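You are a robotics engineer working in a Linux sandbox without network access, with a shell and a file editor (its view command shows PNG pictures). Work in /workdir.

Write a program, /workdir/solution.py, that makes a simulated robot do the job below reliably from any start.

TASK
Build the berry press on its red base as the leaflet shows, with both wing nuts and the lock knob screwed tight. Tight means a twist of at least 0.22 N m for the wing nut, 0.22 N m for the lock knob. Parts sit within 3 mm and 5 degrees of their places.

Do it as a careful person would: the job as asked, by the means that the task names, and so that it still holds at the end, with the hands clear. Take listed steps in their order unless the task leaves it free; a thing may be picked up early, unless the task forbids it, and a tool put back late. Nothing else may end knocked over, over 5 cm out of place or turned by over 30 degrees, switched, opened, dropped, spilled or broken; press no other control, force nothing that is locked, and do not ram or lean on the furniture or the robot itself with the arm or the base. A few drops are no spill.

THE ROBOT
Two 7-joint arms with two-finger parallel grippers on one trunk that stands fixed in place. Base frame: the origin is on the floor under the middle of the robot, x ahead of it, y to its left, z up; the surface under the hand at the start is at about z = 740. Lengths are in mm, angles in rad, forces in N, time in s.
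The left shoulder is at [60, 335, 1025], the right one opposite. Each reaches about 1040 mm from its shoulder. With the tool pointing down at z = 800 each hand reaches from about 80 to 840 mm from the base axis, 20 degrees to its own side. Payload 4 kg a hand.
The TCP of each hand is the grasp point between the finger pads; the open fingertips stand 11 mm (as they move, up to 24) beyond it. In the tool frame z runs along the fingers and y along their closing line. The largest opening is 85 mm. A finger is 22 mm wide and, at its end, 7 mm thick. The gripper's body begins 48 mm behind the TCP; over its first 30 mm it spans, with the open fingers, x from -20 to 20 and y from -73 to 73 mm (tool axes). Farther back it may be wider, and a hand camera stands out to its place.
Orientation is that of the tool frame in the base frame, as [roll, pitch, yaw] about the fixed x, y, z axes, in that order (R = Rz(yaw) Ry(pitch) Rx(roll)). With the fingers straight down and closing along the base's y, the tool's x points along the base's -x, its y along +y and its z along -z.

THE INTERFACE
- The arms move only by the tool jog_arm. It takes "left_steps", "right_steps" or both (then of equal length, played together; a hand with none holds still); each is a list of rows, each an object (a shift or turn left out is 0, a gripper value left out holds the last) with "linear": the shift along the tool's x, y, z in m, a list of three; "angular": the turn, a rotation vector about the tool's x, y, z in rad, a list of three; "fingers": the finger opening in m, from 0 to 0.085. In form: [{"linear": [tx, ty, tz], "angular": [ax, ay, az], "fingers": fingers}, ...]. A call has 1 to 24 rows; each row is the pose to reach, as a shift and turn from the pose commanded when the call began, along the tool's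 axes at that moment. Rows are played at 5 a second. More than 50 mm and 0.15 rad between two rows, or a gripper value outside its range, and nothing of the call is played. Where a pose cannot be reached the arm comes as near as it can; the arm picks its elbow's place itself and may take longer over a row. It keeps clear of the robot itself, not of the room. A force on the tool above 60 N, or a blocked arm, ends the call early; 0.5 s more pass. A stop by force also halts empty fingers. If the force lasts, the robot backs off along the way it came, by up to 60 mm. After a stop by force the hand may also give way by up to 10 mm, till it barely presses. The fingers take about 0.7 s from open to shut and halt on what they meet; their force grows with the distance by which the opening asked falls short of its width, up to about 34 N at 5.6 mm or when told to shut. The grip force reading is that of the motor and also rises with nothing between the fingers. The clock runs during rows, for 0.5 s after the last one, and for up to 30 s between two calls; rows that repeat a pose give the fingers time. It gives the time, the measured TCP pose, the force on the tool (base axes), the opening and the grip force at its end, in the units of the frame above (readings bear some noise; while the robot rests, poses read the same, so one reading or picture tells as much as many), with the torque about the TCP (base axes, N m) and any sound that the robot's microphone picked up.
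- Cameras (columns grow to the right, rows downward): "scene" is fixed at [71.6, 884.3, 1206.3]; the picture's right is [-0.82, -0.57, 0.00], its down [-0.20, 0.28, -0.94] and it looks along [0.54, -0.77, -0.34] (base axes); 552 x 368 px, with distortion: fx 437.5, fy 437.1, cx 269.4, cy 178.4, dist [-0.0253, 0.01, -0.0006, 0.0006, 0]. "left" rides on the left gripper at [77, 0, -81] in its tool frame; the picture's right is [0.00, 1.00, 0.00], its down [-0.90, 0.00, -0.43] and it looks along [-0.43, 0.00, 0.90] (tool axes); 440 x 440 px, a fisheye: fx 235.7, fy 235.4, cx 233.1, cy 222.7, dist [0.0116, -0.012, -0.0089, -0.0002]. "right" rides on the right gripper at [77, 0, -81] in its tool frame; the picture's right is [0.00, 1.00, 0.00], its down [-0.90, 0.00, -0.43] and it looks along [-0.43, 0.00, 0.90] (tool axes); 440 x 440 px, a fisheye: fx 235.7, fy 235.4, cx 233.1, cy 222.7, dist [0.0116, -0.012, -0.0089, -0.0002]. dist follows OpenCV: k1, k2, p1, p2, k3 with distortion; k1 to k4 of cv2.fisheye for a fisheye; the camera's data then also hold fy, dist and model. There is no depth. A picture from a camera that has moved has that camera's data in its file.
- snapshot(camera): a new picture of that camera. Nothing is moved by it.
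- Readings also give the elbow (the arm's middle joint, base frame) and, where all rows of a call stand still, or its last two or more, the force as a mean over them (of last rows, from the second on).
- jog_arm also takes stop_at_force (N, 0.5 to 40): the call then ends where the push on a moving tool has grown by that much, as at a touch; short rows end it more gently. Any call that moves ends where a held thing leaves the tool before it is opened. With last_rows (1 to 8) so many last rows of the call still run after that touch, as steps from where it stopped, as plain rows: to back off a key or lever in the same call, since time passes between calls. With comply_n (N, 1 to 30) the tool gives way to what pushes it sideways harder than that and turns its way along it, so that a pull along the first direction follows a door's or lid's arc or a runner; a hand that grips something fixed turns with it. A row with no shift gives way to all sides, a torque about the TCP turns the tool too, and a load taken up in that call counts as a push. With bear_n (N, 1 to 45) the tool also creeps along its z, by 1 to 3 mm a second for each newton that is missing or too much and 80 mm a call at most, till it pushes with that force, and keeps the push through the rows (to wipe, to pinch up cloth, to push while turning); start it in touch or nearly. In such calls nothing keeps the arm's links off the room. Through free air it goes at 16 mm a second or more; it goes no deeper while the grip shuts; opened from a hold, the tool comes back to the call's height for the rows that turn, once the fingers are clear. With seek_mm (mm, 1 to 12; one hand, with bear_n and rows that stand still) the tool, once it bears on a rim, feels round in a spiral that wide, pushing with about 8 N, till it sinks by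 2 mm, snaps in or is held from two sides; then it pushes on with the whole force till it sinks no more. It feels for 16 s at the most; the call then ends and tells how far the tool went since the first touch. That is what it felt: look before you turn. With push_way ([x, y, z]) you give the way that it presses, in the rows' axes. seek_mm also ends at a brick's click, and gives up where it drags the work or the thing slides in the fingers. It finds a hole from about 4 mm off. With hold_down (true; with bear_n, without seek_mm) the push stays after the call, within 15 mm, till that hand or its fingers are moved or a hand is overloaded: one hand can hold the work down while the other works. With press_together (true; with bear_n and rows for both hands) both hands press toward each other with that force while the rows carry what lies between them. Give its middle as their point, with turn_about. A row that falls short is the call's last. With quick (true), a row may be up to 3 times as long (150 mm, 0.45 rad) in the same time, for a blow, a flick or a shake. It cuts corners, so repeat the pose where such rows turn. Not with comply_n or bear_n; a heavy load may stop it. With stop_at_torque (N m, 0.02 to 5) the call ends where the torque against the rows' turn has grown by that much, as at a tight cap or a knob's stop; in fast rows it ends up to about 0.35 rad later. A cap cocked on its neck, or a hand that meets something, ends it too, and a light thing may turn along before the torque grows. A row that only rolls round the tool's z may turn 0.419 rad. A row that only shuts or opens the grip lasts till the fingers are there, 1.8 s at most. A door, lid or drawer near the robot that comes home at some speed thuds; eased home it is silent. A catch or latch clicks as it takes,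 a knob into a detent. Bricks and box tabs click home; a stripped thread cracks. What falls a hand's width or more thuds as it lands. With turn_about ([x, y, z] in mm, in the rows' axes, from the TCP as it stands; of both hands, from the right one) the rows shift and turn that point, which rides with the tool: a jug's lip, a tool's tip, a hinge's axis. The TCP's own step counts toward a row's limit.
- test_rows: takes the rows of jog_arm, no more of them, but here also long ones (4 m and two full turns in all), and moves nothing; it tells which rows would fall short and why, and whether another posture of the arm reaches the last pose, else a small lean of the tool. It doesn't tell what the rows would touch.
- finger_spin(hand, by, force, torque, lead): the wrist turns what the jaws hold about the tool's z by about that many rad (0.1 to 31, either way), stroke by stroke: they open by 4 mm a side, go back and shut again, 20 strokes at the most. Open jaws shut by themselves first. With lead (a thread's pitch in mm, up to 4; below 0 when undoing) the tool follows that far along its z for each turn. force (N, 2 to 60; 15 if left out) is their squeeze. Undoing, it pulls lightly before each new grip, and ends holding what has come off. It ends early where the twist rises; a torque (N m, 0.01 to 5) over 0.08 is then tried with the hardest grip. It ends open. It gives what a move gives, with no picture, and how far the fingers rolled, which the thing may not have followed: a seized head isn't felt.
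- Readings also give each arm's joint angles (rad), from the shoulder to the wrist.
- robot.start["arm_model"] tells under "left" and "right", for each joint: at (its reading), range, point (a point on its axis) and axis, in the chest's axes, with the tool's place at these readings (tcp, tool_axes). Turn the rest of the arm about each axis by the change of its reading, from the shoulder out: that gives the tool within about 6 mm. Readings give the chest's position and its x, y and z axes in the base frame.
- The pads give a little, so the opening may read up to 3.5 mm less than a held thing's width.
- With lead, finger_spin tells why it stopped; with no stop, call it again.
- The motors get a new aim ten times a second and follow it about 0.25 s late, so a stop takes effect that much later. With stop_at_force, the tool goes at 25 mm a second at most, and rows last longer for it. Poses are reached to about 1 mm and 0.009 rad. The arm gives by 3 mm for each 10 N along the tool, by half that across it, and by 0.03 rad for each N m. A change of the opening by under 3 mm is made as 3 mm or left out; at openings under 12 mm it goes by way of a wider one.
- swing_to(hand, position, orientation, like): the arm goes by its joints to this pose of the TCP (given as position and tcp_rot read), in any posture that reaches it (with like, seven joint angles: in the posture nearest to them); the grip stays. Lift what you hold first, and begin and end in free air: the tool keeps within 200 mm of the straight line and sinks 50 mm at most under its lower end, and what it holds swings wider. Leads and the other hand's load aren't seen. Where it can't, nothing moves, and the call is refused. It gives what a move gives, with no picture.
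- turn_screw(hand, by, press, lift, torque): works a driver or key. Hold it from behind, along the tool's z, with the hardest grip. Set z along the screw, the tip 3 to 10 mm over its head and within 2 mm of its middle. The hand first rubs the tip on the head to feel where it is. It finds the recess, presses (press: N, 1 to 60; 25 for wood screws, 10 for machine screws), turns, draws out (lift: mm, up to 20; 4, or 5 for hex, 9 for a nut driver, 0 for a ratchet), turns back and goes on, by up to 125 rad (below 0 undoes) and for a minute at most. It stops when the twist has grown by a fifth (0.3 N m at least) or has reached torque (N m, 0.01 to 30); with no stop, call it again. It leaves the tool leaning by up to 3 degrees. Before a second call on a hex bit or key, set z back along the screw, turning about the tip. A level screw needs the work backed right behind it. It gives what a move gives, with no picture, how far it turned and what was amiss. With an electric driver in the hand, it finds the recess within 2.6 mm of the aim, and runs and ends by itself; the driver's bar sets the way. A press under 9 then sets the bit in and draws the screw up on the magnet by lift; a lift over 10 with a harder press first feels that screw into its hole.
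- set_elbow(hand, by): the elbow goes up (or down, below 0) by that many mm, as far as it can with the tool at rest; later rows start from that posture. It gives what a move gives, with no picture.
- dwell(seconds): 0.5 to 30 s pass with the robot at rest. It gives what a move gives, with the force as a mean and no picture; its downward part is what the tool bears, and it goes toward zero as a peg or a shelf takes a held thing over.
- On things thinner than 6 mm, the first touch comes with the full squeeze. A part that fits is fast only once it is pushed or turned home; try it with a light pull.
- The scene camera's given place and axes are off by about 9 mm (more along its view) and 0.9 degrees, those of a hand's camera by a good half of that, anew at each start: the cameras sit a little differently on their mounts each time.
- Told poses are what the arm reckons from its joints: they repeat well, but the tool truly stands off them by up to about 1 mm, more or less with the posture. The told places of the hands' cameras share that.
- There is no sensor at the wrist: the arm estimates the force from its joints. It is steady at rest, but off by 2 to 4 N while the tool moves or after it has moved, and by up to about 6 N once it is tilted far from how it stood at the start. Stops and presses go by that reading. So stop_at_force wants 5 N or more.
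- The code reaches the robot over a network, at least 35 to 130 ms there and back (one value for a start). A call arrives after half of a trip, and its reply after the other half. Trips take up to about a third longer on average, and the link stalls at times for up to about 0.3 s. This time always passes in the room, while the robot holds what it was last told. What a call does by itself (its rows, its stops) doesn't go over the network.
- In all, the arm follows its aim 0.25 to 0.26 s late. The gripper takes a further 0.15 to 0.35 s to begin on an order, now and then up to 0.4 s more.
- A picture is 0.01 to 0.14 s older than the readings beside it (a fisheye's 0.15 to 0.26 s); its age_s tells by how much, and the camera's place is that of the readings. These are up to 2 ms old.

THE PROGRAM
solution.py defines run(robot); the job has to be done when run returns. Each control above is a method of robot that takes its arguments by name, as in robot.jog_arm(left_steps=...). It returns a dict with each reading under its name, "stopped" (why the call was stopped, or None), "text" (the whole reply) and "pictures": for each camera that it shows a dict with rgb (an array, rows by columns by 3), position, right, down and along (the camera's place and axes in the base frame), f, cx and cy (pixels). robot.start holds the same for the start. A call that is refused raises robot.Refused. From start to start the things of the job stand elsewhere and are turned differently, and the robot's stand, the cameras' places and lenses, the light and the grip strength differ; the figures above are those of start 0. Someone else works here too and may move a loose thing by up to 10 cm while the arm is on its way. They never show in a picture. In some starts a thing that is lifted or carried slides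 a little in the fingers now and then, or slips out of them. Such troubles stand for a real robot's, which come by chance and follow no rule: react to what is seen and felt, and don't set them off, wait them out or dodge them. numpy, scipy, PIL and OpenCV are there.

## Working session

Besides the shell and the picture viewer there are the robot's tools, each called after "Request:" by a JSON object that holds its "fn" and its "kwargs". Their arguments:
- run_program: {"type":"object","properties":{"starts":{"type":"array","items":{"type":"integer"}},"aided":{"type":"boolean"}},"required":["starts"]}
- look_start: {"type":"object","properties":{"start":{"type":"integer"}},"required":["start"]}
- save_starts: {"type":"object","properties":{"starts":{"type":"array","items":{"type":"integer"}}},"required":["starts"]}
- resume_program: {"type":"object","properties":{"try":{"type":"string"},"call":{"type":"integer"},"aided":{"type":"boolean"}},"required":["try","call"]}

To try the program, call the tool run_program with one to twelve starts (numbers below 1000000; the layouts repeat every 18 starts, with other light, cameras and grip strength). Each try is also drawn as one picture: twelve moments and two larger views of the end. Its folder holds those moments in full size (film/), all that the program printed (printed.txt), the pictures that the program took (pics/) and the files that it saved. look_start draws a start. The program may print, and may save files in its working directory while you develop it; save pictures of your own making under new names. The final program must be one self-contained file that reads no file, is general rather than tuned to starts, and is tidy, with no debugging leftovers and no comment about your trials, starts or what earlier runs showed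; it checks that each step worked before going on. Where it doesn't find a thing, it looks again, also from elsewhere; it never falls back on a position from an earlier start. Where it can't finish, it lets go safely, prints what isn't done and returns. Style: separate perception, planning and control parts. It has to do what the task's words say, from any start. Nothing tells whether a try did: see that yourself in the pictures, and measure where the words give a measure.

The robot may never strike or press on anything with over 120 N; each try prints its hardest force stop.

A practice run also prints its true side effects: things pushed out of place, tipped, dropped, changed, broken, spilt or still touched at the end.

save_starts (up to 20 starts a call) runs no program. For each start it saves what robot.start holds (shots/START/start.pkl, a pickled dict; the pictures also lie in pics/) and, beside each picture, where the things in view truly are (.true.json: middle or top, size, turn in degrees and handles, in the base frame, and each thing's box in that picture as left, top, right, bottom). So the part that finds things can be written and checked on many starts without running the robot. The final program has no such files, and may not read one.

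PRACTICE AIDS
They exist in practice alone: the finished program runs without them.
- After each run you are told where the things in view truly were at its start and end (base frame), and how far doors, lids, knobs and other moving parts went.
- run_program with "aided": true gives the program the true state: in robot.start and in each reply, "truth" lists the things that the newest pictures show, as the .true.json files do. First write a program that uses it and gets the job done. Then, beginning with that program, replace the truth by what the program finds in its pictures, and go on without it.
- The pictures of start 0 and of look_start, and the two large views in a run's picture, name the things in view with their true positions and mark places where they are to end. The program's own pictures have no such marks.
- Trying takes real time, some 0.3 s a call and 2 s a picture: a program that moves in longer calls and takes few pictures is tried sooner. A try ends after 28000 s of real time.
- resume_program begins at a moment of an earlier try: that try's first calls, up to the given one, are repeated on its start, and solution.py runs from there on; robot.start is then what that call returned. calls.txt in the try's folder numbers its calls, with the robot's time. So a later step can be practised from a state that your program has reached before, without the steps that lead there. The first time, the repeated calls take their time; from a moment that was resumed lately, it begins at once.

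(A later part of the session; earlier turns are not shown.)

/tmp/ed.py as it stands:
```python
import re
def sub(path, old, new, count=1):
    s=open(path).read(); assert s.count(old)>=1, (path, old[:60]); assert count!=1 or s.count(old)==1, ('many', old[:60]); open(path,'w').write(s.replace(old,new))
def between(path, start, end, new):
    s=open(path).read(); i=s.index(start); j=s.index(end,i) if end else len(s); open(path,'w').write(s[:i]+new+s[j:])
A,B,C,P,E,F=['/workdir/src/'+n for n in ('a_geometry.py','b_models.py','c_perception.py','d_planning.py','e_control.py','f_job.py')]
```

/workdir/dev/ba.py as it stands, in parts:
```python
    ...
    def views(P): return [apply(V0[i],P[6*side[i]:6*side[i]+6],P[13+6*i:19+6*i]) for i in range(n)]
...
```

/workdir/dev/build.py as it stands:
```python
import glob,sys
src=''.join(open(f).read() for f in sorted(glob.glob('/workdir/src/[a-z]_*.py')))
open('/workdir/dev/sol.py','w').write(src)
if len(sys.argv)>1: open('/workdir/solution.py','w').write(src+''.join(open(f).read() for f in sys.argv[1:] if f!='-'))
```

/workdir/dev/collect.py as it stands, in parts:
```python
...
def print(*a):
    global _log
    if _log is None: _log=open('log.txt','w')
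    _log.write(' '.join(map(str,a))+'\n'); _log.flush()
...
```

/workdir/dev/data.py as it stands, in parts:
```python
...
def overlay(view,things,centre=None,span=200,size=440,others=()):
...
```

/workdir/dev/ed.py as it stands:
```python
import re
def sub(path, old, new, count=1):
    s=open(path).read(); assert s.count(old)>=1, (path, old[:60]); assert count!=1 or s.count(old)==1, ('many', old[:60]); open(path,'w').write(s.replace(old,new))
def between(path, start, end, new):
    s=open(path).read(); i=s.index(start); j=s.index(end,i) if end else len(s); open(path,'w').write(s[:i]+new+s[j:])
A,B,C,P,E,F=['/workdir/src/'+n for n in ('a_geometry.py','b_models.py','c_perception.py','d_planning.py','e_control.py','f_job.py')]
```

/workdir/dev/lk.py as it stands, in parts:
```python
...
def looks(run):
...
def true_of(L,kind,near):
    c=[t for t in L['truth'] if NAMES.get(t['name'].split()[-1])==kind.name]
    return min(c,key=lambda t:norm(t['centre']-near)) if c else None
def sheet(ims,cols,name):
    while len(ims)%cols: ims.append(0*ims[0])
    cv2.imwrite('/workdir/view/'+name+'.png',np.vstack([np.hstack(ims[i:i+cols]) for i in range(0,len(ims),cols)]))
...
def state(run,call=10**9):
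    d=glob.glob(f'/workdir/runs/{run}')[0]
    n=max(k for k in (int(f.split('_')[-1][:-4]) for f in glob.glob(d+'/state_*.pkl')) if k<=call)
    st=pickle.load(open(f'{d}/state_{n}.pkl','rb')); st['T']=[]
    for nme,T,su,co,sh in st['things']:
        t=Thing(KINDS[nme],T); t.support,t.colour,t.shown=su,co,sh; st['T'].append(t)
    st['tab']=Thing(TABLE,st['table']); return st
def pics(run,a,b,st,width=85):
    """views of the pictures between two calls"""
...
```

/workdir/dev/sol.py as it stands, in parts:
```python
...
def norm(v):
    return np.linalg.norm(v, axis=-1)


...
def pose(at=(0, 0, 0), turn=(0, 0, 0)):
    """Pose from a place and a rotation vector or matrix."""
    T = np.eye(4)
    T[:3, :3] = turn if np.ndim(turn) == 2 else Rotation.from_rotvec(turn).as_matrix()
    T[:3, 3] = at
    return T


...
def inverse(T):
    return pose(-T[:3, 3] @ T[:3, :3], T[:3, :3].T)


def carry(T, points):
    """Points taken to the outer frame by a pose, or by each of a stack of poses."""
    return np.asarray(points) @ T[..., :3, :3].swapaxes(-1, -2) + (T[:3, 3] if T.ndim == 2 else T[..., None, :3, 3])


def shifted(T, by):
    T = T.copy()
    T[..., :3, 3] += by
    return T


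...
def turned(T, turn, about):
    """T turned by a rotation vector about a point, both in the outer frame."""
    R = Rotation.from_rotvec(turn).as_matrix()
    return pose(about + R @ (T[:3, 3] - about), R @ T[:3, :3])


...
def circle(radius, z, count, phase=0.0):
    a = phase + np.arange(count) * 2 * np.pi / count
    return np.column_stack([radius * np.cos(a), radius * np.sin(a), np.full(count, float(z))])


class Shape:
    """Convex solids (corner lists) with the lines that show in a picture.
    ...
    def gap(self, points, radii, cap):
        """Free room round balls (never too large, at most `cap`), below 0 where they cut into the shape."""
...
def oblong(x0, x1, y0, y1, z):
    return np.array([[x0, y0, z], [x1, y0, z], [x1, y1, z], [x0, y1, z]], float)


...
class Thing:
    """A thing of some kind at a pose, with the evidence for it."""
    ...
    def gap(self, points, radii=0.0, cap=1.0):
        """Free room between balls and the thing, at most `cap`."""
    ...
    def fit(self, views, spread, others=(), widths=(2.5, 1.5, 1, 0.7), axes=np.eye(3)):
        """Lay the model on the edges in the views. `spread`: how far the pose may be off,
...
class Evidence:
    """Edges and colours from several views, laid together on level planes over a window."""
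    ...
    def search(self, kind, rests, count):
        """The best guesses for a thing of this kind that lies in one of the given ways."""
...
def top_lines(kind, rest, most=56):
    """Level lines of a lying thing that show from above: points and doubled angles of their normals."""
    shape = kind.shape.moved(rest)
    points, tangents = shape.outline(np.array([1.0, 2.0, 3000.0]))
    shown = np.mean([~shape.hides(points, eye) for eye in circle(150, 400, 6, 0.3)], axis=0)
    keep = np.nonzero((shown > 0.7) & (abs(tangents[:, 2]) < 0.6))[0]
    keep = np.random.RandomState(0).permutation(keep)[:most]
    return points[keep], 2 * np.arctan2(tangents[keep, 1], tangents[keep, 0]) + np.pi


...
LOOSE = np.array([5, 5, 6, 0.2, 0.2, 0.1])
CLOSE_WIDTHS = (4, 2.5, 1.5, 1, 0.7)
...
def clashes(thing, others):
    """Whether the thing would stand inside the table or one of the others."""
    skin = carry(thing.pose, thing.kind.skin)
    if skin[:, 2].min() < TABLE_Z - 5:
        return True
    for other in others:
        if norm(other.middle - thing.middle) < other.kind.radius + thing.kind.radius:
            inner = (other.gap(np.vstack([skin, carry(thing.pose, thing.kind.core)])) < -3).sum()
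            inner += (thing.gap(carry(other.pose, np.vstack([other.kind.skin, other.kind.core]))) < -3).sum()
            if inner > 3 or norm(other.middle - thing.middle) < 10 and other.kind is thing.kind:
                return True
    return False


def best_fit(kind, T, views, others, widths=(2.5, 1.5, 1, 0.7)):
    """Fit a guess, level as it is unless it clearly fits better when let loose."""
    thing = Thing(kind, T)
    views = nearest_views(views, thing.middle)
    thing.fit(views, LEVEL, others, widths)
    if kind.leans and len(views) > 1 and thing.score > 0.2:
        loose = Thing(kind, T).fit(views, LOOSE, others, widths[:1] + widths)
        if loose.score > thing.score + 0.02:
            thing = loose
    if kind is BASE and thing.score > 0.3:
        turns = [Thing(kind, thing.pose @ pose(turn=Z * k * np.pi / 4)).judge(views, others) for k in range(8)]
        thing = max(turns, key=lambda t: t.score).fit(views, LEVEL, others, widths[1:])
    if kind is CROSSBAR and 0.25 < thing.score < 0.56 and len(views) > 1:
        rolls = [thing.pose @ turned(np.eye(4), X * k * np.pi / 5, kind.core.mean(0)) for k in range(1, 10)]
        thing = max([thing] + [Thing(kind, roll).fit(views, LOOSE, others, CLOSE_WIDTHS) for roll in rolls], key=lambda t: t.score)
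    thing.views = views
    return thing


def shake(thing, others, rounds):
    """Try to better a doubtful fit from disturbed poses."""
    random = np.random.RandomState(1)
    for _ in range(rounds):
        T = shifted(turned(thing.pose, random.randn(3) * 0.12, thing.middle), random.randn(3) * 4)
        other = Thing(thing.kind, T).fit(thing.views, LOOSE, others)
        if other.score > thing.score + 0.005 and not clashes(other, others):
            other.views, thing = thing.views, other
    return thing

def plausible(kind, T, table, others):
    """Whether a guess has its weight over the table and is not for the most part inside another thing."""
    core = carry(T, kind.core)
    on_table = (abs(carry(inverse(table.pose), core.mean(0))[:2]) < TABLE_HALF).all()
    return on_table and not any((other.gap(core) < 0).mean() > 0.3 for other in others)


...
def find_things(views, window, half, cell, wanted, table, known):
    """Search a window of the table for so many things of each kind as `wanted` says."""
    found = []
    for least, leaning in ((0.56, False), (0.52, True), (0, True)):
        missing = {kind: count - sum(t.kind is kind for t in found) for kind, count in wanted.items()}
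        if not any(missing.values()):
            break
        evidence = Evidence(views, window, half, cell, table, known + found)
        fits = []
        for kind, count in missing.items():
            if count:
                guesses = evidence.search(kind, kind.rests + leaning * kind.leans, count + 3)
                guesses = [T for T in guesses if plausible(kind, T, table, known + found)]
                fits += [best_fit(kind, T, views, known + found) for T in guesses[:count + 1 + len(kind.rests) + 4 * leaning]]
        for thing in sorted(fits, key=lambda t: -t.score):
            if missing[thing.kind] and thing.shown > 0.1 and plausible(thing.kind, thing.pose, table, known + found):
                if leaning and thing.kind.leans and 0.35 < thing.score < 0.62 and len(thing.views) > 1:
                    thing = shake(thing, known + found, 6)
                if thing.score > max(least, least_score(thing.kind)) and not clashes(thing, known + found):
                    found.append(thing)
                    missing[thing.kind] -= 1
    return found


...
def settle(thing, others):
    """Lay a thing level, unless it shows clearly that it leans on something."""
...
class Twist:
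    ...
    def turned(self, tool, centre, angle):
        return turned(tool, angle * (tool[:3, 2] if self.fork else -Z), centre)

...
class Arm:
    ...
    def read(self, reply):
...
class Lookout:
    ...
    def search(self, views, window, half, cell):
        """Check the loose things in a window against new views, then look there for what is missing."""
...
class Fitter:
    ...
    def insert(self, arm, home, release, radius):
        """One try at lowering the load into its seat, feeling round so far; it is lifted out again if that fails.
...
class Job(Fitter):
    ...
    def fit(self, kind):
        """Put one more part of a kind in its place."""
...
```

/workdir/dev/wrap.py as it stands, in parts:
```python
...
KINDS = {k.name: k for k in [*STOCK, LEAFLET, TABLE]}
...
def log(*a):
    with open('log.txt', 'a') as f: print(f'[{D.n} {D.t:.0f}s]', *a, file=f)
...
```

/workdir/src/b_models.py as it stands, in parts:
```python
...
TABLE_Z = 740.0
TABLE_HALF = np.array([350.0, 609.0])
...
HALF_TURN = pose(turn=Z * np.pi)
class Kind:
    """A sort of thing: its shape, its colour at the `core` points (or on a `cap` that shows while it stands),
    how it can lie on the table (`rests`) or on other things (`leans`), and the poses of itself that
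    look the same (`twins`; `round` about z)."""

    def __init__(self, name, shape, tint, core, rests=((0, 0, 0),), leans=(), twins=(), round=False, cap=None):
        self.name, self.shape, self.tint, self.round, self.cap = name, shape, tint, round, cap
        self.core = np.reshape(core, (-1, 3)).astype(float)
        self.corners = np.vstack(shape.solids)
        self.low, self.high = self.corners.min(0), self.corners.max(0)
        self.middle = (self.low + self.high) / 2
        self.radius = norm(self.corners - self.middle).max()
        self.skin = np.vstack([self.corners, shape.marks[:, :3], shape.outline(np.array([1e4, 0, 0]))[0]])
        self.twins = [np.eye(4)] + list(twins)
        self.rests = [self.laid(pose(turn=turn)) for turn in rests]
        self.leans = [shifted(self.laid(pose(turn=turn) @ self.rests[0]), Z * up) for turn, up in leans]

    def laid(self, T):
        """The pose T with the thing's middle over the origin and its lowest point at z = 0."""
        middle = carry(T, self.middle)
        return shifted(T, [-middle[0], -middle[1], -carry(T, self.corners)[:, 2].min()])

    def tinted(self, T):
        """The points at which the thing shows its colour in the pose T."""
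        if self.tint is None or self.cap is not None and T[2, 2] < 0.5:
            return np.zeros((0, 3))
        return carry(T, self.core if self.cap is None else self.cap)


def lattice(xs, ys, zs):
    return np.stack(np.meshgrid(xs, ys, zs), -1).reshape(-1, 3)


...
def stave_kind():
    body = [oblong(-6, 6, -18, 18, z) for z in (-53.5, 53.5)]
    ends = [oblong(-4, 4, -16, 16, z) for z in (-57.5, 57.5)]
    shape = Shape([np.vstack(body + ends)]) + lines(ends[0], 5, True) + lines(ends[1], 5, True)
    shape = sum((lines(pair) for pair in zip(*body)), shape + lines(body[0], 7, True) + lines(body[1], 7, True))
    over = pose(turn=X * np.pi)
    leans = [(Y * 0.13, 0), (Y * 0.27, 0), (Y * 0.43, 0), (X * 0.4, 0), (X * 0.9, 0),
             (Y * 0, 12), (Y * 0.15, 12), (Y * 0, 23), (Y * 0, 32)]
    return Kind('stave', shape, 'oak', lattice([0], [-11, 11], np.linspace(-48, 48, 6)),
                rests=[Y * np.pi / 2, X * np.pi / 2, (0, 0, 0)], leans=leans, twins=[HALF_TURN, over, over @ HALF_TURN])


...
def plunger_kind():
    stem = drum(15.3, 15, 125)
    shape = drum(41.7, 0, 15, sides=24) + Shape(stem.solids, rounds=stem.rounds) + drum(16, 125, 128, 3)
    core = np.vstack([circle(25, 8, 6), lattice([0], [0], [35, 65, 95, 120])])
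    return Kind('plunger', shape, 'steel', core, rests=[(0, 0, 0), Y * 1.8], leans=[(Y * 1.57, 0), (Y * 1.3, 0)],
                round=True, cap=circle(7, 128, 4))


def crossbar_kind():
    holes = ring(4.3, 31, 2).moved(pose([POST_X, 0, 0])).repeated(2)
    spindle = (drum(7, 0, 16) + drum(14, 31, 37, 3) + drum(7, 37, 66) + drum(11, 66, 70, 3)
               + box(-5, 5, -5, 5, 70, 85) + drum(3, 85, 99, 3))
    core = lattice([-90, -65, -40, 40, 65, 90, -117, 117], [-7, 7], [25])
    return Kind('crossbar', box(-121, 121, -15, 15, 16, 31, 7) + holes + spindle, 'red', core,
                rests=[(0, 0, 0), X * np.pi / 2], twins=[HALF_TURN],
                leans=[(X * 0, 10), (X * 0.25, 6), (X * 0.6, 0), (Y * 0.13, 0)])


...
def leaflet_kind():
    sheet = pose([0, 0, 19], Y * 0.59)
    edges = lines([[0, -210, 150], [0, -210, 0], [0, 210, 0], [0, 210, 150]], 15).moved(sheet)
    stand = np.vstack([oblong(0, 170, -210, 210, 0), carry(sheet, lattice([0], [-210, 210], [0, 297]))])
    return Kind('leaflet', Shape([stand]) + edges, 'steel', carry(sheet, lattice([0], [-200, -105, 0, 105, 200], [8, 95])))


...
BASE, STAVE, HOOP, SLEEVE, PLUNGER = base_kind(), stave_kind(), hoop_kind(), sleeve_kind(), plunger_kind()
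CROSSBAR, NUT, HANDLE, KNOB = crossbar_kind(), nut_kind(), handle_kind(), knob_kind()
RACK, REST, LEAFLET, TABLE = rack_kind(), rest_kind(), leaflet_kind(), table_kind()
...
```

View /workdir/view/a.png

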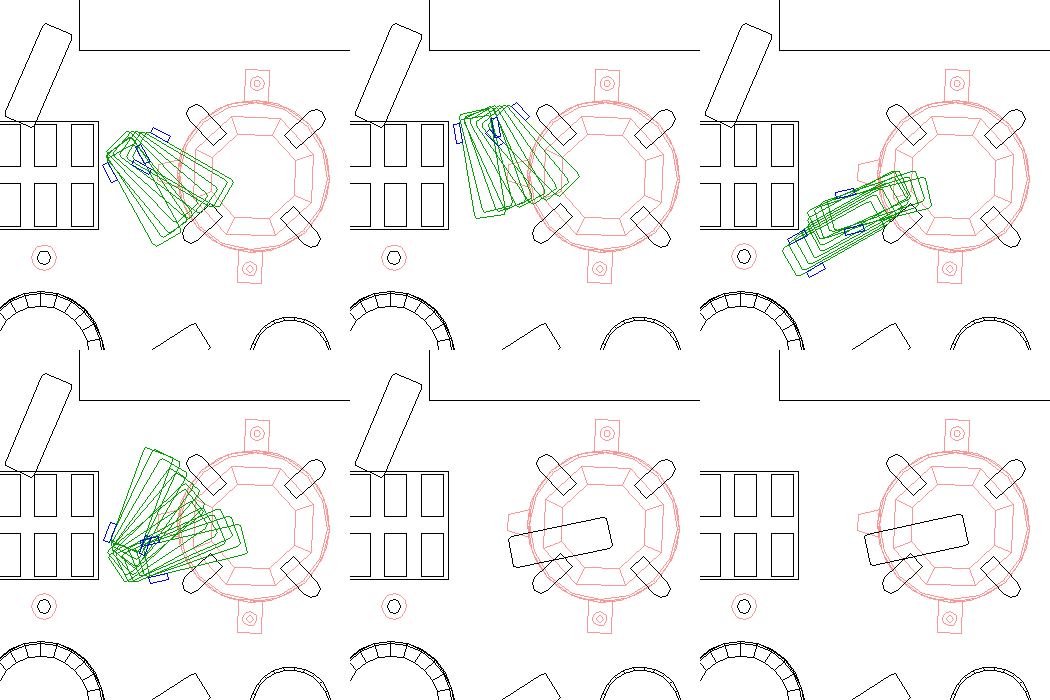

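```bash
cd /workdir; cat dev/t3.py | head -30; cat dev/all.sh; cat > dev/r5.py <<'E'
from r3 import *
import re
for run in sys.argv[1:]:
    lines=open(f'/workdir/runs/{run}/log.txt').read().splitlines(); LL=looks(run)
    for i,l in enumerate(lines):
        m=re.match(r'\[(\d+) .*DROP (.*) at \[(.*)\]',l)
        if not m: continue
        n,kind=int(m[1]),KINDS[m[2]]
        near=next(x for x in lines[i:] if 'SEARCH NEAR' in x); spot=np.array(near.split('NEAR [')[1][:-1].split(),float); spot[2]=TABLE_Z
        end=int(next(x for x in lines[i:] if ' missing' in x).split()[0][1:])
        st=state(run,n); known=[L for L in LL if L['call']<=n][-1]['things']; views=pics(run,n,end,st)
        t0=time.process_time(); F=find_things(views,pose(spot),np.array([150,150]),2.0,{kind:1},st['tab'],known)
        out=''
        for t in F:
            settle(t,known); tr=next((x for x in (true_of(L,kind,t.middle) for L in LL if L['call']>end) if x),None)
            out+=f"{t.middle} sc {t.score:.2f} tilt {np.degrees(np.arccos(t.pose[2,2])):.0f} "+(f"err {t.middle-tr['centre']} tilt {tr['tilt']}" if tr else '')
        print(run[-4:],n,kind.name,len(views),out or 'NOT FOUND',f'{time.process_time()-t0:.1f}s')
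E
python3 dev/r5.py 016_start200{1,2,3,4,5,6} > /tmp/o1 & python3 dev/r5.py 016_start20{08,09,10,11} > /tmp/o2; wait; cat /tmp/o1 /tmp/o2 | sed -E 's/ +/ /g'
```

```text
from data import *
from sol import *
cv2.setNumThreads(1)
for s in map(int,sys.argv[1:]):
    table,V=survey(s); t0=time.time(); tr=truth(s)
    TB=Thing(TABLE,table).fit(V,[20,20,.01,1e-4,1e-4,.05],widths=(8,6,4,3,2,1)); table=TB.pose
    V=[v for v in V if sum(w.side==v.side for w in V)>2]
    L=find_leaflet(V,TB); t1=time.time()
    F=find_things(V,table@pose([-70,0,0]),TABLE_HALF+[-45,25],3.0,STOCK,TB,[L]); out=''
    for th in sorted(F,key=lambda t:t.kind.name):
        c=th.middle; d=[norm(c-t['centre']) for t in tr if t['kind']==th.kind.name]; bad=d and min(d)>3.5
        if bad or th.score<.5: out+=f" {th.kind.name.split()[-1][:3]} {th.score:.2f}"+(f"/d{min(d):.0f}@{c.round()}" if bad else '')
    l=inverse(table)@L.pose
    miss=[(t['kind'],t['centre']) for t in tr if not any(norm(th.middle-t['centre'])<15 and th.kind.name==t['kind'] for th in F)]+[k.name for k in(REST,RACK,KNOB) if not any(t.kind is k for t in F)]
    print(s,f'{time.time()-t1:.0f}s n={len(F)} leaf {L.score:.2f}',l[:3,3].round(),out,'MISS' if miss else '',*miss,flush=True)
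    pickle.dump((table,L.pose,[(t.kind.name,t.pose,t.score) for t in F]),open(f'/workdir/dev/cache_world{s}.pkl','wb'))
#!/bin/bash
# run a per-layout script on all surveys in two processes
export OMP_NUM_THREADS=1 OPENBLAS_NUM_THREADS=1; cd /workdir/dev; python3 build.py
python3 $1 0 1 2 3 5 6 7 8 > /tmp/a 2>&1 & python3 $1 9 10 11 12 14 15 16 17 >/tmp/b 2>&1; wait; cat /tmp/a /tmp/b
2001 207 stave 3 [567.63 108.14 746. ] sc 0.68 tilt 90 err [-91.37 -26.86 -5. ] tilt 88 0.9s
2001 306 stave 3 [478.59 -22.73 758.01] sc 0.53 tilt 90 err [-8.41 4.27 12.01] tilt 90 3.2s
2001 371 stave 3 [450.94 76.01 758. ] sc 0.66 tilt 90 err [11.94 33.01 12. ] tilt 90 0.8s
2002 207 sleeve 3 [ 741.41 -221.87 802.5 ] sc 0.34 tilt nan err [-44.59 2.13 16.5 ] tilt 90 2.4s
2002 269 plunger 3 NOT FOUND 3.0s
2002 513 crossbar 3 NOT FOUND 12.3s
2003 125 crossbar 3 [ 439. -274.69 800.29] sc 0.67 tilt 0 err [-1. -0.69 1.29] tilt 0 1.7s
2003 183 wing nut 3 [ 881.2 -408.99 749.27] sc 0.63 tilt 90 err [-1.8 0.01 0.27] tilt 90 0.7s
2003 338 handle 3 [ 625.8 -177.29 749.25] sc 0.70 tilt nan err [-0.2 -0.29 0.25] tilt 0 1.0s
2003 399 lock knob 3 NOT FOUND 1.2s
2004 134 stave 3 [618.86 283.81 746. ] sc 0.66 tilt 90 err [-1.14 -1.19 0. ] tilt 90 0.9s
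2004 162 stave 3 [654.82 383.54 746. ] sc 0.58 tilt 90 err [-1.18 -0.46 0. ] tilt 90 0.9s
2004 263 stave 3 NOT FOUND 7.3s
2004 496 hoop 3 NOT FOUND 2.7s
2005 71 sleeve 3 [ 632.12 -212.2 786.5 ] sc 0.64 tilt 90 err [ 0.12 -2.2 -0.5 ] tilt 90 0.7s
2006 142 sleeve 3 [ 613.13 -274.49 786.5 ] sc 0.59 tilt 90 err [ -66.87 -116.49 -15.5 ] tilt 0 0.6s
2006 278 plunger 3 NOT FOUND 3.0s
2006 622 crossbar 3 [ 703.07 -419.85 755. ] sc 0.57 tilt 90 err [-13.93 -48.85 -34. ] tilt 0 2.4s
2006 685 wing nut 3 NOT FOUND 2.5s
2006 935 lock knob 3 NOT FOUND 1.4s
2008 116 plunger 3 NOT FOUND 3.4s
2008 504 crossbar 3 [ 241.03 -754.03 755. ] sc 0.62 tilt 90 err [ 1.03 -1.03 0. ] tilt 90 3.1s
2008 822 handle 3 [ 608.6 -684.02 751.5 ] sc 0.41 tilt 90 err [ 0.6 -0.02 0.5 ] tilt 90 3.7s
2008 1356 lock knob 3 NOT FOUND 1.4s
2009 62 sleeve 3 NOT FOUND 2.4s
2009 165 plunger 3 NOT FOUND 2.9s
2009 421 crossbar 3 NOT FOUND 15.2s
2010 173 stave 3 [793.18 321.48 765.46] sc 0.61 tilt 112 err [ 0.18 -2.52 -1.54] tilt 112 3.4s
2010 411 stave 3 NOT FOUND 5.2s
2011 141 plunger 3 NOT FOUND 2.8s
2011 457 wing nut 3 [ 611.25 -533.6 752.25] sc 0.70 tilt 0 err [ 0.25 -0.6 0.25] tilt 0 0.7s
2011 579 lock knob 3 NOT FOUND 1.1s
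```

```bash
cd /workdir; cat > dev/r6.py <<'E'
from r3 import *
cv2.setNumThreads(1)
cases=[('016_start2002',269,PLUNGER,[448,-459,781]),('016_start2006',278,PLUNGER,None),('016_start2008',116,PLUNGER,[537,-688,769]),('016_start2009',165,PLUNGER,[605,-701,752]),('016_start2011',141,PLUNGER,[722,-565,769]),
 ('016_start2002',513,CROSSBAR,[407,-287,761]),('016_start2009',421,CROSSBAR,[460,-403,756]),('016_start2010',411,STAVE,[866,273,792])]
for k in map(int,sys.argv[1:]):
    run,n,kind,at=cases[k]; st=state(run,n); known=[L for L in looks(run) if L['call']<=n][-1]['things']; views=pics(run,n,n+65,st); TB=st['tab']
    for name,V,win,half,cell in (('near',views[:3],pose([*at[:2],TABLE_Z]) if at else None,np.array([150,150]),2.),('all',views[3:13],TB.pose@pose([-70,0,0]),TABLE_HALF+[-45,25],3.)):
        if win is None: continue
        t0=time.process_time(); F=find_things(V,win,half,cell,{kind:1},TB,known)
        print(k,run[-4:],kind.name,name,at and carry(inverse(TB.pose),at).round(),[f"{t.middle} su {t.support:.2f} sc {t.score:.2f} tilt {np.degrees(np.arccos(min(t.pose[2,2],1))):.0f} err {at and t.middle-at}" for t in F],f'{time.process_time()-t0:.1f}s')
E
python3 dev/r6.py 0 1 2 5 > /tmp/o1 & python3 dev/r6.py 3 4 6 7 > /tmp/o2; wait; cat /tmp/o1 /tmp/o2 | sed -E 's/ +/ /g'
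```

```text
0 2002 plunger near [-297. -380. 41.] [] 3.3s
0 2002 plunger all [-297. -380. 41.] [] 8.3s
1 2006 plunger all None ['[858.73 130.94 769.48] su 0.48 sc 0.48 tilt 103 err None'] 9.9s
2 2008 plunger near [ 21. -77. 29.] [] 3.5s
2 2008 plunger all [ 21. -77. 29.] [] 9.3s
5 2002 crossbar near [-338. -208. 21.] [] 11.7s
5 2002 crossbar all [-338. -208. 21.] [] 32.5s
3 2009 plunger near [-141. -621. 12.] [] 2.8s
3 2009 plunger all [-141. -621. 12.] [] 8.3s
4 2011 plunger near [ -23. -535. 29.] ['[ 722.25 -563.56 770.45] su 0.57 sc 0.57 tilt 103 err [0.25 1.44 1.45]'] 0.9s
4 2011 plunger all [ -23. -535. 29.] ['[ 721.85 -565.03 769.92] su 0.59 sc 0.59 tilt 103 err [-0.15 -0.03 0.92]'] 2.4s
6 2009 crossbar near [-285. -323. 16.] [] 15.7s
6 2009 crossbar all [-285. -323. 16.] [] 28.3s
7 2010 stave near [121. 154. 52.] [] 5.2s
7 2010 stave all [121. 154. 52.] [] 12.1s
```

```bash
cd /workdir; cat > dev/r7.py <<'E'
from r3 import *
cv2.setNumThreads(1)
cases=[('016_start2002',269,PLUNGER,[448,-459,781],91),('016_start2008',116,PLUNGER,[537,-688,769],103),('016_start2009',165,PLUNGER,[605,-701,752],103),
 ('016_start2002',513,CROSSBAR,[407,-287,761],127),('016_start2009',421,CROSSBAR,[460,-403,756],88)]
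ims=[]
for k in map(int,sys.argv[1:]):
    run,n,kind,at,tilt=cases[k]; at=np.array(at,float); st=state(run,n); known=[L for L in looks(run) if L['call']<=n][-1]['things']; views=pics(run,n,n+65,st)[:3]; TB=st['tab']
    R0=pose(turn=(Y if kind is PLUNGER else X)*np.radians(tilt)); fits=[]
    for yaw in np.arange(0,6.28,.2):
        T=pose(turn=Z*yaw)@R0; T=shifted(T,at-carry(T,kind.middle)); fits.append(Thing(kind,T).fit(views,LOOSE,known,CLOSE_WIDTHS))
    t=max(fits,key=lambda t:t.score); print(k,'truth fit',t.middle,f'su {t.support:.2f} sc {t.score:.2f} sh {t.shown:.2f}','plaus',plausible(kind,t.pose,TB,known),'clash',[o.kind.name for o in known if clashes(t,[o])])
    ev=Evidence(views,pose([*at[:2],TABLE_Z]),np.array([150,150]),2.,TB,known); G=ev.search(kind,kind.rests+kind.leans,4)
    print('  guesses',[(round(norm(carry(T,kind.middle)-t.middle)),round(np.degrees(np.arccos(np.clip(T[:3,2]@t.pose[:3,2],-1,1))))) for T in G])
    ims+=[overlay(v,[t],at,260,330,known) for v in views]
sheet(ims,3,'a')
E
python3 dev/r7.py 0 1 2 3 4
```

```text
0 truth fit [ 446.64 -458.02  781.06] su 0.50 sc 0.50 sh 0.98 plaus True clash []
  guesses [(151, 90), (16, 14), (94, 85), (95, 95), (138, 8), (84, 92), (94, 95), (151, 18), (145, 16), (144, 22), (115, 99), (164, 90), (152, 13), (45, 97), (174, 90), (104, 90)]
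1 truth fit [ 538.53 -688.49  768.25] su 0.47 sc 0.47 sh 0.95 plaus True clash ['handle', 'stave']
  guesses [(32, 1), (91, 103), (96, 17), (81, 14), (42, 32), (32, 16), (135, 156), (121, 30), (119, 165), (77, 11), (2, 2), (136, 178), (16, 2), (115, 103), (78, 103), (137, 103)]
2 truth fit [ 603.96 -699.32  751.77] su 0.52 sc 0.52 sh 1.00 plaus False clash ['leaflet', 'base', 'rack', 'rest', 'hoop', 'crossbar', 'stave', 'stave', 'lock knob', 'stave', 'stave', 'stave', 'stave', 'stave', 'stave', 'handle', 'wing nut', 'wing nut', 'sleeve']
  guesses [(67, 119), (147, 19), (108, 119), (96, 119), (132, 119), (127, 87), (135, 77), (148, 85), (145, 77), (136, 83), (155, 83), (150, 33), (168, 37), (133, 19), (139, 134), (155, 135)]
3 truth fit [ 406.52 -286.37  761.29] su 0.69 sc 0.68 sh 1.00 plaus True clash ['leaflet', 'base', 'rack', 'rest', 'sleeve', 'stave', 'stave', 'stave', 'wing nut', 'handle', 'stave', 'stave', 'stave', 'stave', 'stave', 'hoop', 'lock knob', 'wing nut']
  guesses [(36, 128), (52, 140), (36, 128), (43, 142), (45, 128), (38, 161), (48, 142), (47, 114), (40, 128), (39, 128), (55, 128), (41, 160), (33, 94), (24, 94), (29, 140), (6, 40), (19, 39), (60, 128), (70, 128), (78, 125), (97, 142), (90, 128), (104, 125), (92, 128)]
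4 truth fit [ 460.77 -402.09  756.76] su 0.64 sc 0.57 sh 0.91 plaus True clash ['rest']
  guesses [(2, 3), (53, 177), (19, 3), (31, 3), (39, 87), (48, 122), (29, 53), (47, 102), (50, 102), (39, 87), (41, 87), (34, 53), (66, 122), (65, 102), (45, 88), (49, 87), (51, 87), (50, 87), (59, 87), (137, 73), (139, 88), (61, 88), (71, 87), (142, 87)]
```

```bash
cd /workdir; cat > /tmp/e3.py <<'E'
import sys; sys.path.insert(0,'/workdir/dev')
from ed import *
between(B,'    """A sort of thing: its shape','        self.core = ','''    """A sort of thing: its shape, its colour at the `core` points (or on a `cap` that shows while it stands),
    how it can lie on the table (`rests`) or on other things (`leans`), and the poses of itself that
    look the same (`twins`; `round` about z) or much alike (`mistakes`)."""

    def __init__(self, name, shape, tint, core, rests=((0, 0, 0),), leans=(), twins=(), mistakes=(), round=False, cap=None):
        self.name, self.shape, self.tint, self.mistakes, self.round, self.cap = name, shape, tint, mistakes, round, cap
''')
sub(B,'''                round=True, cap=circle(7, 128, 4))''','''                mistakes=[pose(Z * by) for by in (-36, -24, -12, 12, 24, 36)], round=True, cap=circle(7, 128, 4))''')
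sub(B,'''                leans=[(X * 0, 10), (X * 0.25, 6), (X * 0.6, 0), (Y * 0.13, 0)])''','''                leans=[(X * 0, 10), (X * 0.25, 6), (X * 0.6, 0), (Y * 0.13, 0)],
                mistakes=[turned(np.eye(4), X * k * np.pi / 4, 23.5 * Z) for k in range(1, 8)])''')
sub(B,'''             (Y * 0, 12), (Y * 0.15, 12), (Y * 0, 23), (Y * 0, 32)]
''','''             (Y * 0, 12), (Y * 0.15, 12), (Y * 0, 23), (Y * 0, 32)]
    leans += [(Y * steep, up) for steep in (0.65, 0.9) for up in (0, 15, 40)]
''')
sub(B,'''leans=leans, twins=[HALF_TURN, over, over @ HALF_TURN])''','''leans=leans, twins=[HALF_TURN, over, over @ HALF_TURN],
                mistakes=[pose(turn=Z * roll) for roll in (-0.5, 0.5)] + [pose(Z * by) for by in (-14, 14)])''')
sub(B,'''    stand = np.vstack([oblong(0, 170, -210, 210, 0), carry(sheet, lattice([0], [-210, 210], [0, 297]))])
    return Kind('leaflet', Shape([stand]) + edges,''','''    front = np.vstack([Z * 0, carry(sheet, lattice([0], [0], [0, 25, 50, 80, 115, 160, 297]))])
    stand = [np.vstack([oblong(x, 170, -210, 210, z) for x, _, z in pair]) for pair in zip(front, front[1:])]
    return Kind('leaflet', Shape(stand) + edges,''')
sub(C,'''    if kind is CROSSBAR and 0.25 < thing.score < 0.56 and len(views) > 1:
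        rolls = [thing.pose @ turned(np.eye(4), X * k * np.pi / 5, kind.core.mean(0)) for k in range(1, 10)]
        thing = max([thing] + [Thing(kind, roll).fit(views, LOOSE, others, CLOSE_WIDTHS) for roll in rolls], key=lambda t: t.score)
    thing.views = views
    return thing
''','''    thing.views = views
    return thing


def reconsider(thing, others):
    """Try a doubtful fit in the poses that it is easily mistaken for."""
    first = thing
    for mistake in thing.kind.mistakes if 0.2 < thing.score < 0.56 and len(thing.views) > 1 else ():
        other = Thing(thing.kind, first.pose @ mistake).fit(first.views, LOOSE, others, CLOSE_WIDTHS)
        if other.score > thing.score + 0.02 and not clashes(other, others):
            other.views, thing = first.views, other
    return thing
''')
sub(C,'''                fits += [best_fit(kind, T, views, known + found) for T in guesses[:count + 1 + len(kind.rests) + 4 * leaning]]
''','''                tried = [best_fit(kind, T, views, known + found) for T in guesses[:count + 1 + len(kind.rests) + 9 * leaning]]
                tried.sort(key=lambda t: -t.score)
                fits += [reconsider(t, known + found) if leaning and k < count + 2 else t for k, t in enumerate(tried)]
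''')
sub(C,'''    skin = carry(thing.pose, thing.kind.skin)
    if skin[:, 2].min() < TABLE_Z - 5:
        return True
    for other in others:
        if norm(other.middle - thing.middle) < other.kind.radius + thing.kind.radius:
            inner = (other.gap(np.vstack([skin, carry(thing.pose, thing.kind.core)])) < -3).sum()
            inner += (thing.gap(carry(other.pose, np.vstack([other.kind.skin, other.kind.core]))) < -3).sum()
''','''    skin = carry(thing.pose, thing.kind.skin)
    if skin[:, 2].min() < TABLE_Z - 5:
        return True
    for other in others:
        if norm(other.middle - thing.middle) < other.kind.radius + thing.kind.radius:
            deep = -7 if other.kind in (REST, LEAFLET) and thing.score > 0.52 else -3
            inner = (other.gap(np.vstack([skin, carry(thing.pose, thing.kind.core)])) < deep).sum()
            inner += (thing.gap(carry(other.pose, np.vstack([other.kind.skin, other.kind.core]))) < deep).sum()
''')
sub(C,'''(abs(tangents[:, 2]) < 0.6)''','''(abs(tangents[:, 2]) < 0.8)''')
E
python3 /tmp/e3.py && python3 dev/build.py; python3 dev/r6.py 0 1 2  > /tmp/o1 & python3 dev/r6.py  4 6 7 > /tmp/o2; wait; cat /tmp/o1 /tmp/o2 | sed -E 's/ +/ /g'
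```

```text
0 2002 plunger near [-297. -380. 41.] [] 4.9s
0 2002 plunger all [-297. -380. 41.] [] 10.7s
1 2006 plunger all None ['[858.73 130.94 769.48] su 0.48 sc 0.48 tilt 103 err None'] 14.8s
2 2008 plunger near [ 21. -77. 29.] [] 7.6s
2 2008 plunger all [ 21. -77. 29.] [] 15.8s
4 2011 plunger near [ -23. -535. 29.] ['[ 722.25 -563.56 770.45] su 0.57 sc 0.57 tilt 103 err [0.25 1.44 1.45]'] 3.2s
4 2011 plunger all [ -23. -535. 29.] ['[ 621.73 -560.74 770.12] su 0.31 sc 0.31 tilt 103 err [-100.27 4.26 1.12]'] 11.6s
6 2009 crossbar near [-285. -323. 16.] ['[ 460.77 -402.07 756.76] su 0.64 sc 0.57 tilt 87 err [0.77 0.93 0.76]'] 1.2s
6 2009 crossbar all [-285. -323. 16.] [] 21.3s
7 2010 stave near [121. 154. 52.] [] 10.0s
7 2010 stave all [121. 154. 52.] ['[805.98 102.07 815.66] su 0.57 sc 0.57 tilt 126 err [ -60.02 -170.93 23.66]'] 13.0s
```

```bash
cd /workdir; wc -l src/*.py; ls dev; diff -r /tmp/src_v4 src | wc -l; cat dev/r6.py; cat dev/all.sh
```

```text
   240 src/a_geometry.py
   199 src/b_models.py
   634 src/c_perception.py
   769 src/d_planning.py
   259 src/e_control.py
   496 src/f_job.py
  2597 total
all.sh
ba.pkl
ba.py
ba2.py
base.py
build.py
cache_mount0.pkl
cache_mount1.pkl
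cache_mount10.pkl
cache_mount11.pkl
cache_mount12.pkl
cache_mount14.pkl
cache_mount15.pkl
cache_mount16.pkl
cache_mount17.pkl
cache_mount2.pkl
cache_mount3.pkl
cache_mount5.pkl
cache_mount6.pkl
cache_mount7.pkl
cache_mount8.pkl
cache_mount9.pkl
cache_world0.pkl
cache_world1.pkl
cache_world10.pkl
cache_world11.pkl
cache_world12.pkl
cache_world14.pkl
cache_world15.pkl
cache_world16.pkl
cache_world17.pkl
cache_world2.pkl
cache_world3.pkl
cache_world5.pkl
cache_world6.pkl
cache_world7.pkl
cache_world8.pkl
cache_world9.pkl
cal0.py
calib.py
cam.py
cl.sh
collect.py
d1.py
d2.py
d3.py
data.py
dry.py
ed.py
elbow.py
exp1.py
exp2.py
exp_common.py
grip.pkl
gripfit.py
k1.py
k2.py
lg.sh
lk.py
ls.py
m2.py
m3.py
m_base.py
m_rest.py
meas.py
multi.py
plan.py
r1.py
r2.py
r3.py
r4.py
r5.py
r6.py
r7.py
sheet.py
sol.py
src_v1
t1.py
t10.py
t11.py
t2.py
t20.py
t21.py
t22.py
t23.py
t3.py
t30.py
t31.py
t32.py
t33.py
t34.py
t35.py
t36.py
t37.py
t4.py
t40.py
t41.py
t42.py
t43.py
t44.py
t45.py
t5.py
t6.py
t7.py
t8.py
t9.py
tablefind.py
v1.py
v2.py
v3.py
v4.py
v5.py
v6.py
v7.py
v8.py
wrap.py
x1.py
x2.py
x3.py
x4.py
x5.py
295
from r3 import *
cv2.setNumThreads(1)
cases=[('016_start2002',269,PLUNGER,[448,-459,781]),('016_start2006',278,PLUNGER,None),('016_start2008',116,PLUNGER,[537,-688,769]),('016_start2009',165,PLUNGER,[605,-701,752]),('016_start2011',141,PLUNGER,[722,-565,769]),
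 ('016_start2002',513,CROSSBAR,[407,-287,761]),('016_start2009',421,CROSSBAR,[460,-403,756]),('016_start2010',411,STAVE,[866,273,792])]
for k in map(int,sys.argv[1:]):
    run,n,kind,at=cases[k]; st=state(run,n); known=[L for L in looks(run) if L['call']<=n][-1]['things']; views=pics(run,n,n+65,st); TB=st['tab']
    for name,V,win,half,cell in (('near',views[:3],pose([*at[:2],TABLE_Z]) if at else None,np.array([150,150]),2.),('all',views[3:13],TB.pose@pose([-70,0,0]),TABLE_HALF+[-45,25],3.)):
        if win is None: continue
        t0=time.process_time(); F=find_things(V,win,half,cell,{kind:1},TB,known)
        print(k,run[-4:],kind.name,name,at and carry(inverse(TB.pose),at).round(),[f"{t.middle} su {t.support:.2f} sc {t.score:.2f} tilt {np.degrees(np.arccos(min(t.pose[2,2],1))):.0f} err {at and t.middle-at}" for t in F],f'{time.process_time()-t0:.1f}s')
#!/bin/bash
# run a per-layout script on all surveys in two processes
export OMP_NUM_THREADS=1 OPENBLAS_NUM_THREADS=1; cd /workdir/dev; python3 build.py
python3 $1 0 1 2 3 5 6 7 8 > /tmp/a 2>&1 & python3 $1 9 10 11 12 14 15 16 17 >/tmp/b 2>&1; wait; cat /tmp/a /tmp/b
```

```bash
cd /workdir; diff /tmp/src_v4/b_models.py src/b_models.py; diff /tmp/src_v4/c_perception.py src/c_perception.py
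```

```text
17,18c17,19
<     """A sort of thing: its shape, its colour at the `core` points, how it can lie on the table
<     (`rests`) or on other things (`leans`), and the poses of itself that look the same (`twins`; `round` about z)."""
---
>     """A sort of thing: its shape, its colour at the `core` points (or on a `cap` that shows while it stands),
>     how it can lie on the table (`rests`) or on other things (`leans`), and the poses of itself that
>     look the same (`twins`; `round` about z) or much alike (`mistakes`)."""
20,21c21,22
<     def __init__(self, name, shape, tint, core, rests=((0, 0, 0),), leans=(), twins=(), round=False):
<         self.name, self.shape, self.tint, self.round = name, shape, tint, round
---
>     def __init__(self, name, shape, tint, core, rests=((0, 0, 0),), leans=(), twins=(), mistakes=(), round=False, cap=None):
>         self.name, self.shape, self.tint, self.mistakes, self.round, self.cap = name, shape, tint, mistakes, round, cap
36a38,43
>     def tinted(self, T):
>         """The points at which the thing shows its colour in the pose T."""
>         if self.tint is None or self.cap is not None and T[2, 2] < 0.5:
>             return np.zeros((0, 3))
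>         return carry(T, self.core if self.cap is None else self.cap)
> 
69a77
>     leans += [(Y * steep, up) for steep in (0.65, 0.9) for up in (0, 15, 40)]
71c79,80
<                 rests=[Y * np.pi / 2, X * np.pi / 2, (0, 0, 0)], leans=leans, twins=[HALF_TURN, over, over @ HALF_TURN])
---
>                 rests=[Y * np.pi / 2, X * np.pi / 2, (0, 0, 0)], leans=leans, twins=[HALF_TURN, over, over @ HALF_TURN],
>                 mistakes=[pose(turn=Z * roll) for roll in (-0.5, 0.5)] + [pose(Z * by) for by in (-14, 14)])
77c86
<     return Kind('hoop', shape, 'steel', circle(63, 22, 12), round=True)
---
>     return Kind('hoop', shape, 'steel', circle(63, 22, 12), leans=[(Y * 0.12, 0), (Y * 0.3, 0), (Y * 0, 32)], round=True)
90c99,101
<     return Kind('plunger', shape, 'steel', circle(7, 128, 4), rests=[(0, 0, 0), Y * 1.8], round=True)
---
>     core = np.vstack([circle(25, 8, 6), lattice([0], [0], [35, 65, 95, 120])])
>     return Kind('plunger', shape, 'steel', core, rests=[(0, 0, 0), Y * 1.8], leans=[(Y * 1.57, 0), (Y * 1.3, 0)],
>                 mistakes=[pose(Z * by) for by in (-36, -24, -12, 12, 24, 36)], round=True, cap=circle(7, 128, 4))
100c111,112
<                 leans=[(X * 0, 10), (X * 0.25, 6), (X * 0.6, 0), (Y * 0.13, 0)])
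---
>                 leans=[(X * 0, 10), (X * 0.25, 6), (X * 0.6, 0), (Y * 0.13, 0)],
>                 mistakes=[turned(np.eye(4), X * k * np.pi / 4, 23.5 * Z) for k in range(1, 8)])
120c132,133
<                 rests=[(0, 0, 0), X * np.pi / 2], twins=[HALF_TURN, over, over @ HALF_TURN])
---
>                 rests=[(0, 0, 0), X * np.pi / 2], leans=[(Y * 0.1, 0), (Y * 0.3, 0), (Y * 0, 32)],
>                 twins=[HALF_TURN, over, over @ HALF_TURN])
146,147c159,161
<     stand = np.vstack([oblong(0, 170, -210, 210, 0), carry(sheet, lattice([0], [-210, 210], [0, 297]))])
<     return Kind('leaflet', Shape([stand]) + edges, 'steel', carry(sheet, lattice([0], [-200, -105, 0, 105, 200], [8, 95])))
---
>     front = np.vstack([Z * 0, carry(sheet, lattice([0], [0], [0, 25, 50, 80, 115, 160, 297]))])
>     stand = [np.vstack([oblong(x, 170, -210, 210, z) for x, _, z in pair]) for pair in zip(front, front[1:])]
>     return Kind('leaflet', Shape(stand) + edges, 'steel', carry(sheet, lattice([0], [-200, -105, 0, 105, 200], [8, 95])))
245c245
<         support, colour, self.shown = [], [], 0.0
---
>         support, colour, self.shown, tinted = [], [], 0.0, self.kind.tinted(self.pose)
253,256c253,255
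<             core = carry(self.pose, self.kind.core)
<             core = core[view.sees(core, others)]
<             if len(core) and self.kind.tint:
<                 colour.append(tint_of(self.kind.tint, view.colours(view.project(core))))
---
>             spots = tinted[view.sees(tinted, others)]
>             if len(spots):
>                 colour.append(tint_of(self.kind.tint, view.colours(view.project(spots))))
258c257
<         self.colour = np.concatenate(colour).mean() if colour else float(self.kind.tint is None)
---
>         self.colour = np.concatenate(colour).mean() if colour else float(len(tinted) == 0)
354c353
<             core = carry(rest, kind.core)
---
>             tinted = kind.tinted(rest)
365,366c364,365
<                 for point in carry(spin, core).tolist() if tints else ():
<                     self.add(score, tint_at(6 * round(point[2] / 6 + 0.4)), point, 0.6 / len(core))
---
>                 for point in carry(spin, tinted).tolist():
>                     self.add(score, tint_at(6 * round(point[2] / 6 + 0.4)), point, 0.6 / len(tinted))
382c381
<     keep = np.nonzero((shown > 0.7) & (abs(tangents[:, 2]) < 0.6))[0]
---
>     keep = np.nonzero((shown > 0.7) & (abs(tangents[:, 2]) < 0.8))[0]
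399a399
> CLOSE_WIDTHS = (4, 2.5, 1.5, 1, 0.7)
415,416c415,417
<             inner = (other.gap(np.vstack([skin, carry(thing.pose, thing.kind.core)])) < -3).sum()
<             inner += (thing.gap(carry(other.pose, np.vstack([other.kind.skin, other.kind.core]))) < -3).sum()
---
>             deep = -7 if other.kind in (REST, LEAFLET) and thing.score > 0.52 else -3
>             inner = (other.gap(np.vstack([skin, carry(thing.pose, thing.kind.core)])) < deep).sum()
>             inner += (thing.gap(carry(other.pose, np.vstack([other.kind.skin, other.kind.core]))) < deep).sum()
437a439,448
> def reconsider(thing, others):
>     """Try a doubtful fit in the poses that it is easily mistaken for."""
>     first = thing
>     for mistake in thing.kind.mistakes if 0.2 < thing.score < 0.56 and len(thing.views) > 1 else ():
>         other = Thing(thing.kind, first.pose @ mistake).fit(first.views, LOOSE, others, CLOSE_WIDTHS)
>         if other.score > thing.score + 0.02 and not clashes(other, others):
>             other.views, thing = first.views, other
>     return thing
> 
> 
474c485,487
<                 fits += [best_fit(kind, T, views, known + found) for T in guesses[:count + 1 + len(kind.rests) + 4 * leaning]]
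---
>                 tried = [best_fit(kind, T, views, known + found) for T in guesses[:count + 1 + len(kind.rests) + 9 * leaning]]
>                 tried.sort(key=lambda t: -t.score)
>                 fits += [reconsider(t, known + found) if leaning and k < count + 2 else t for k, t in enumerate(tried)]
524,526d536
< 
< 
< CLOSE_WIDTHS = (4, 2.5, 1.5, 1, 0.7)
```

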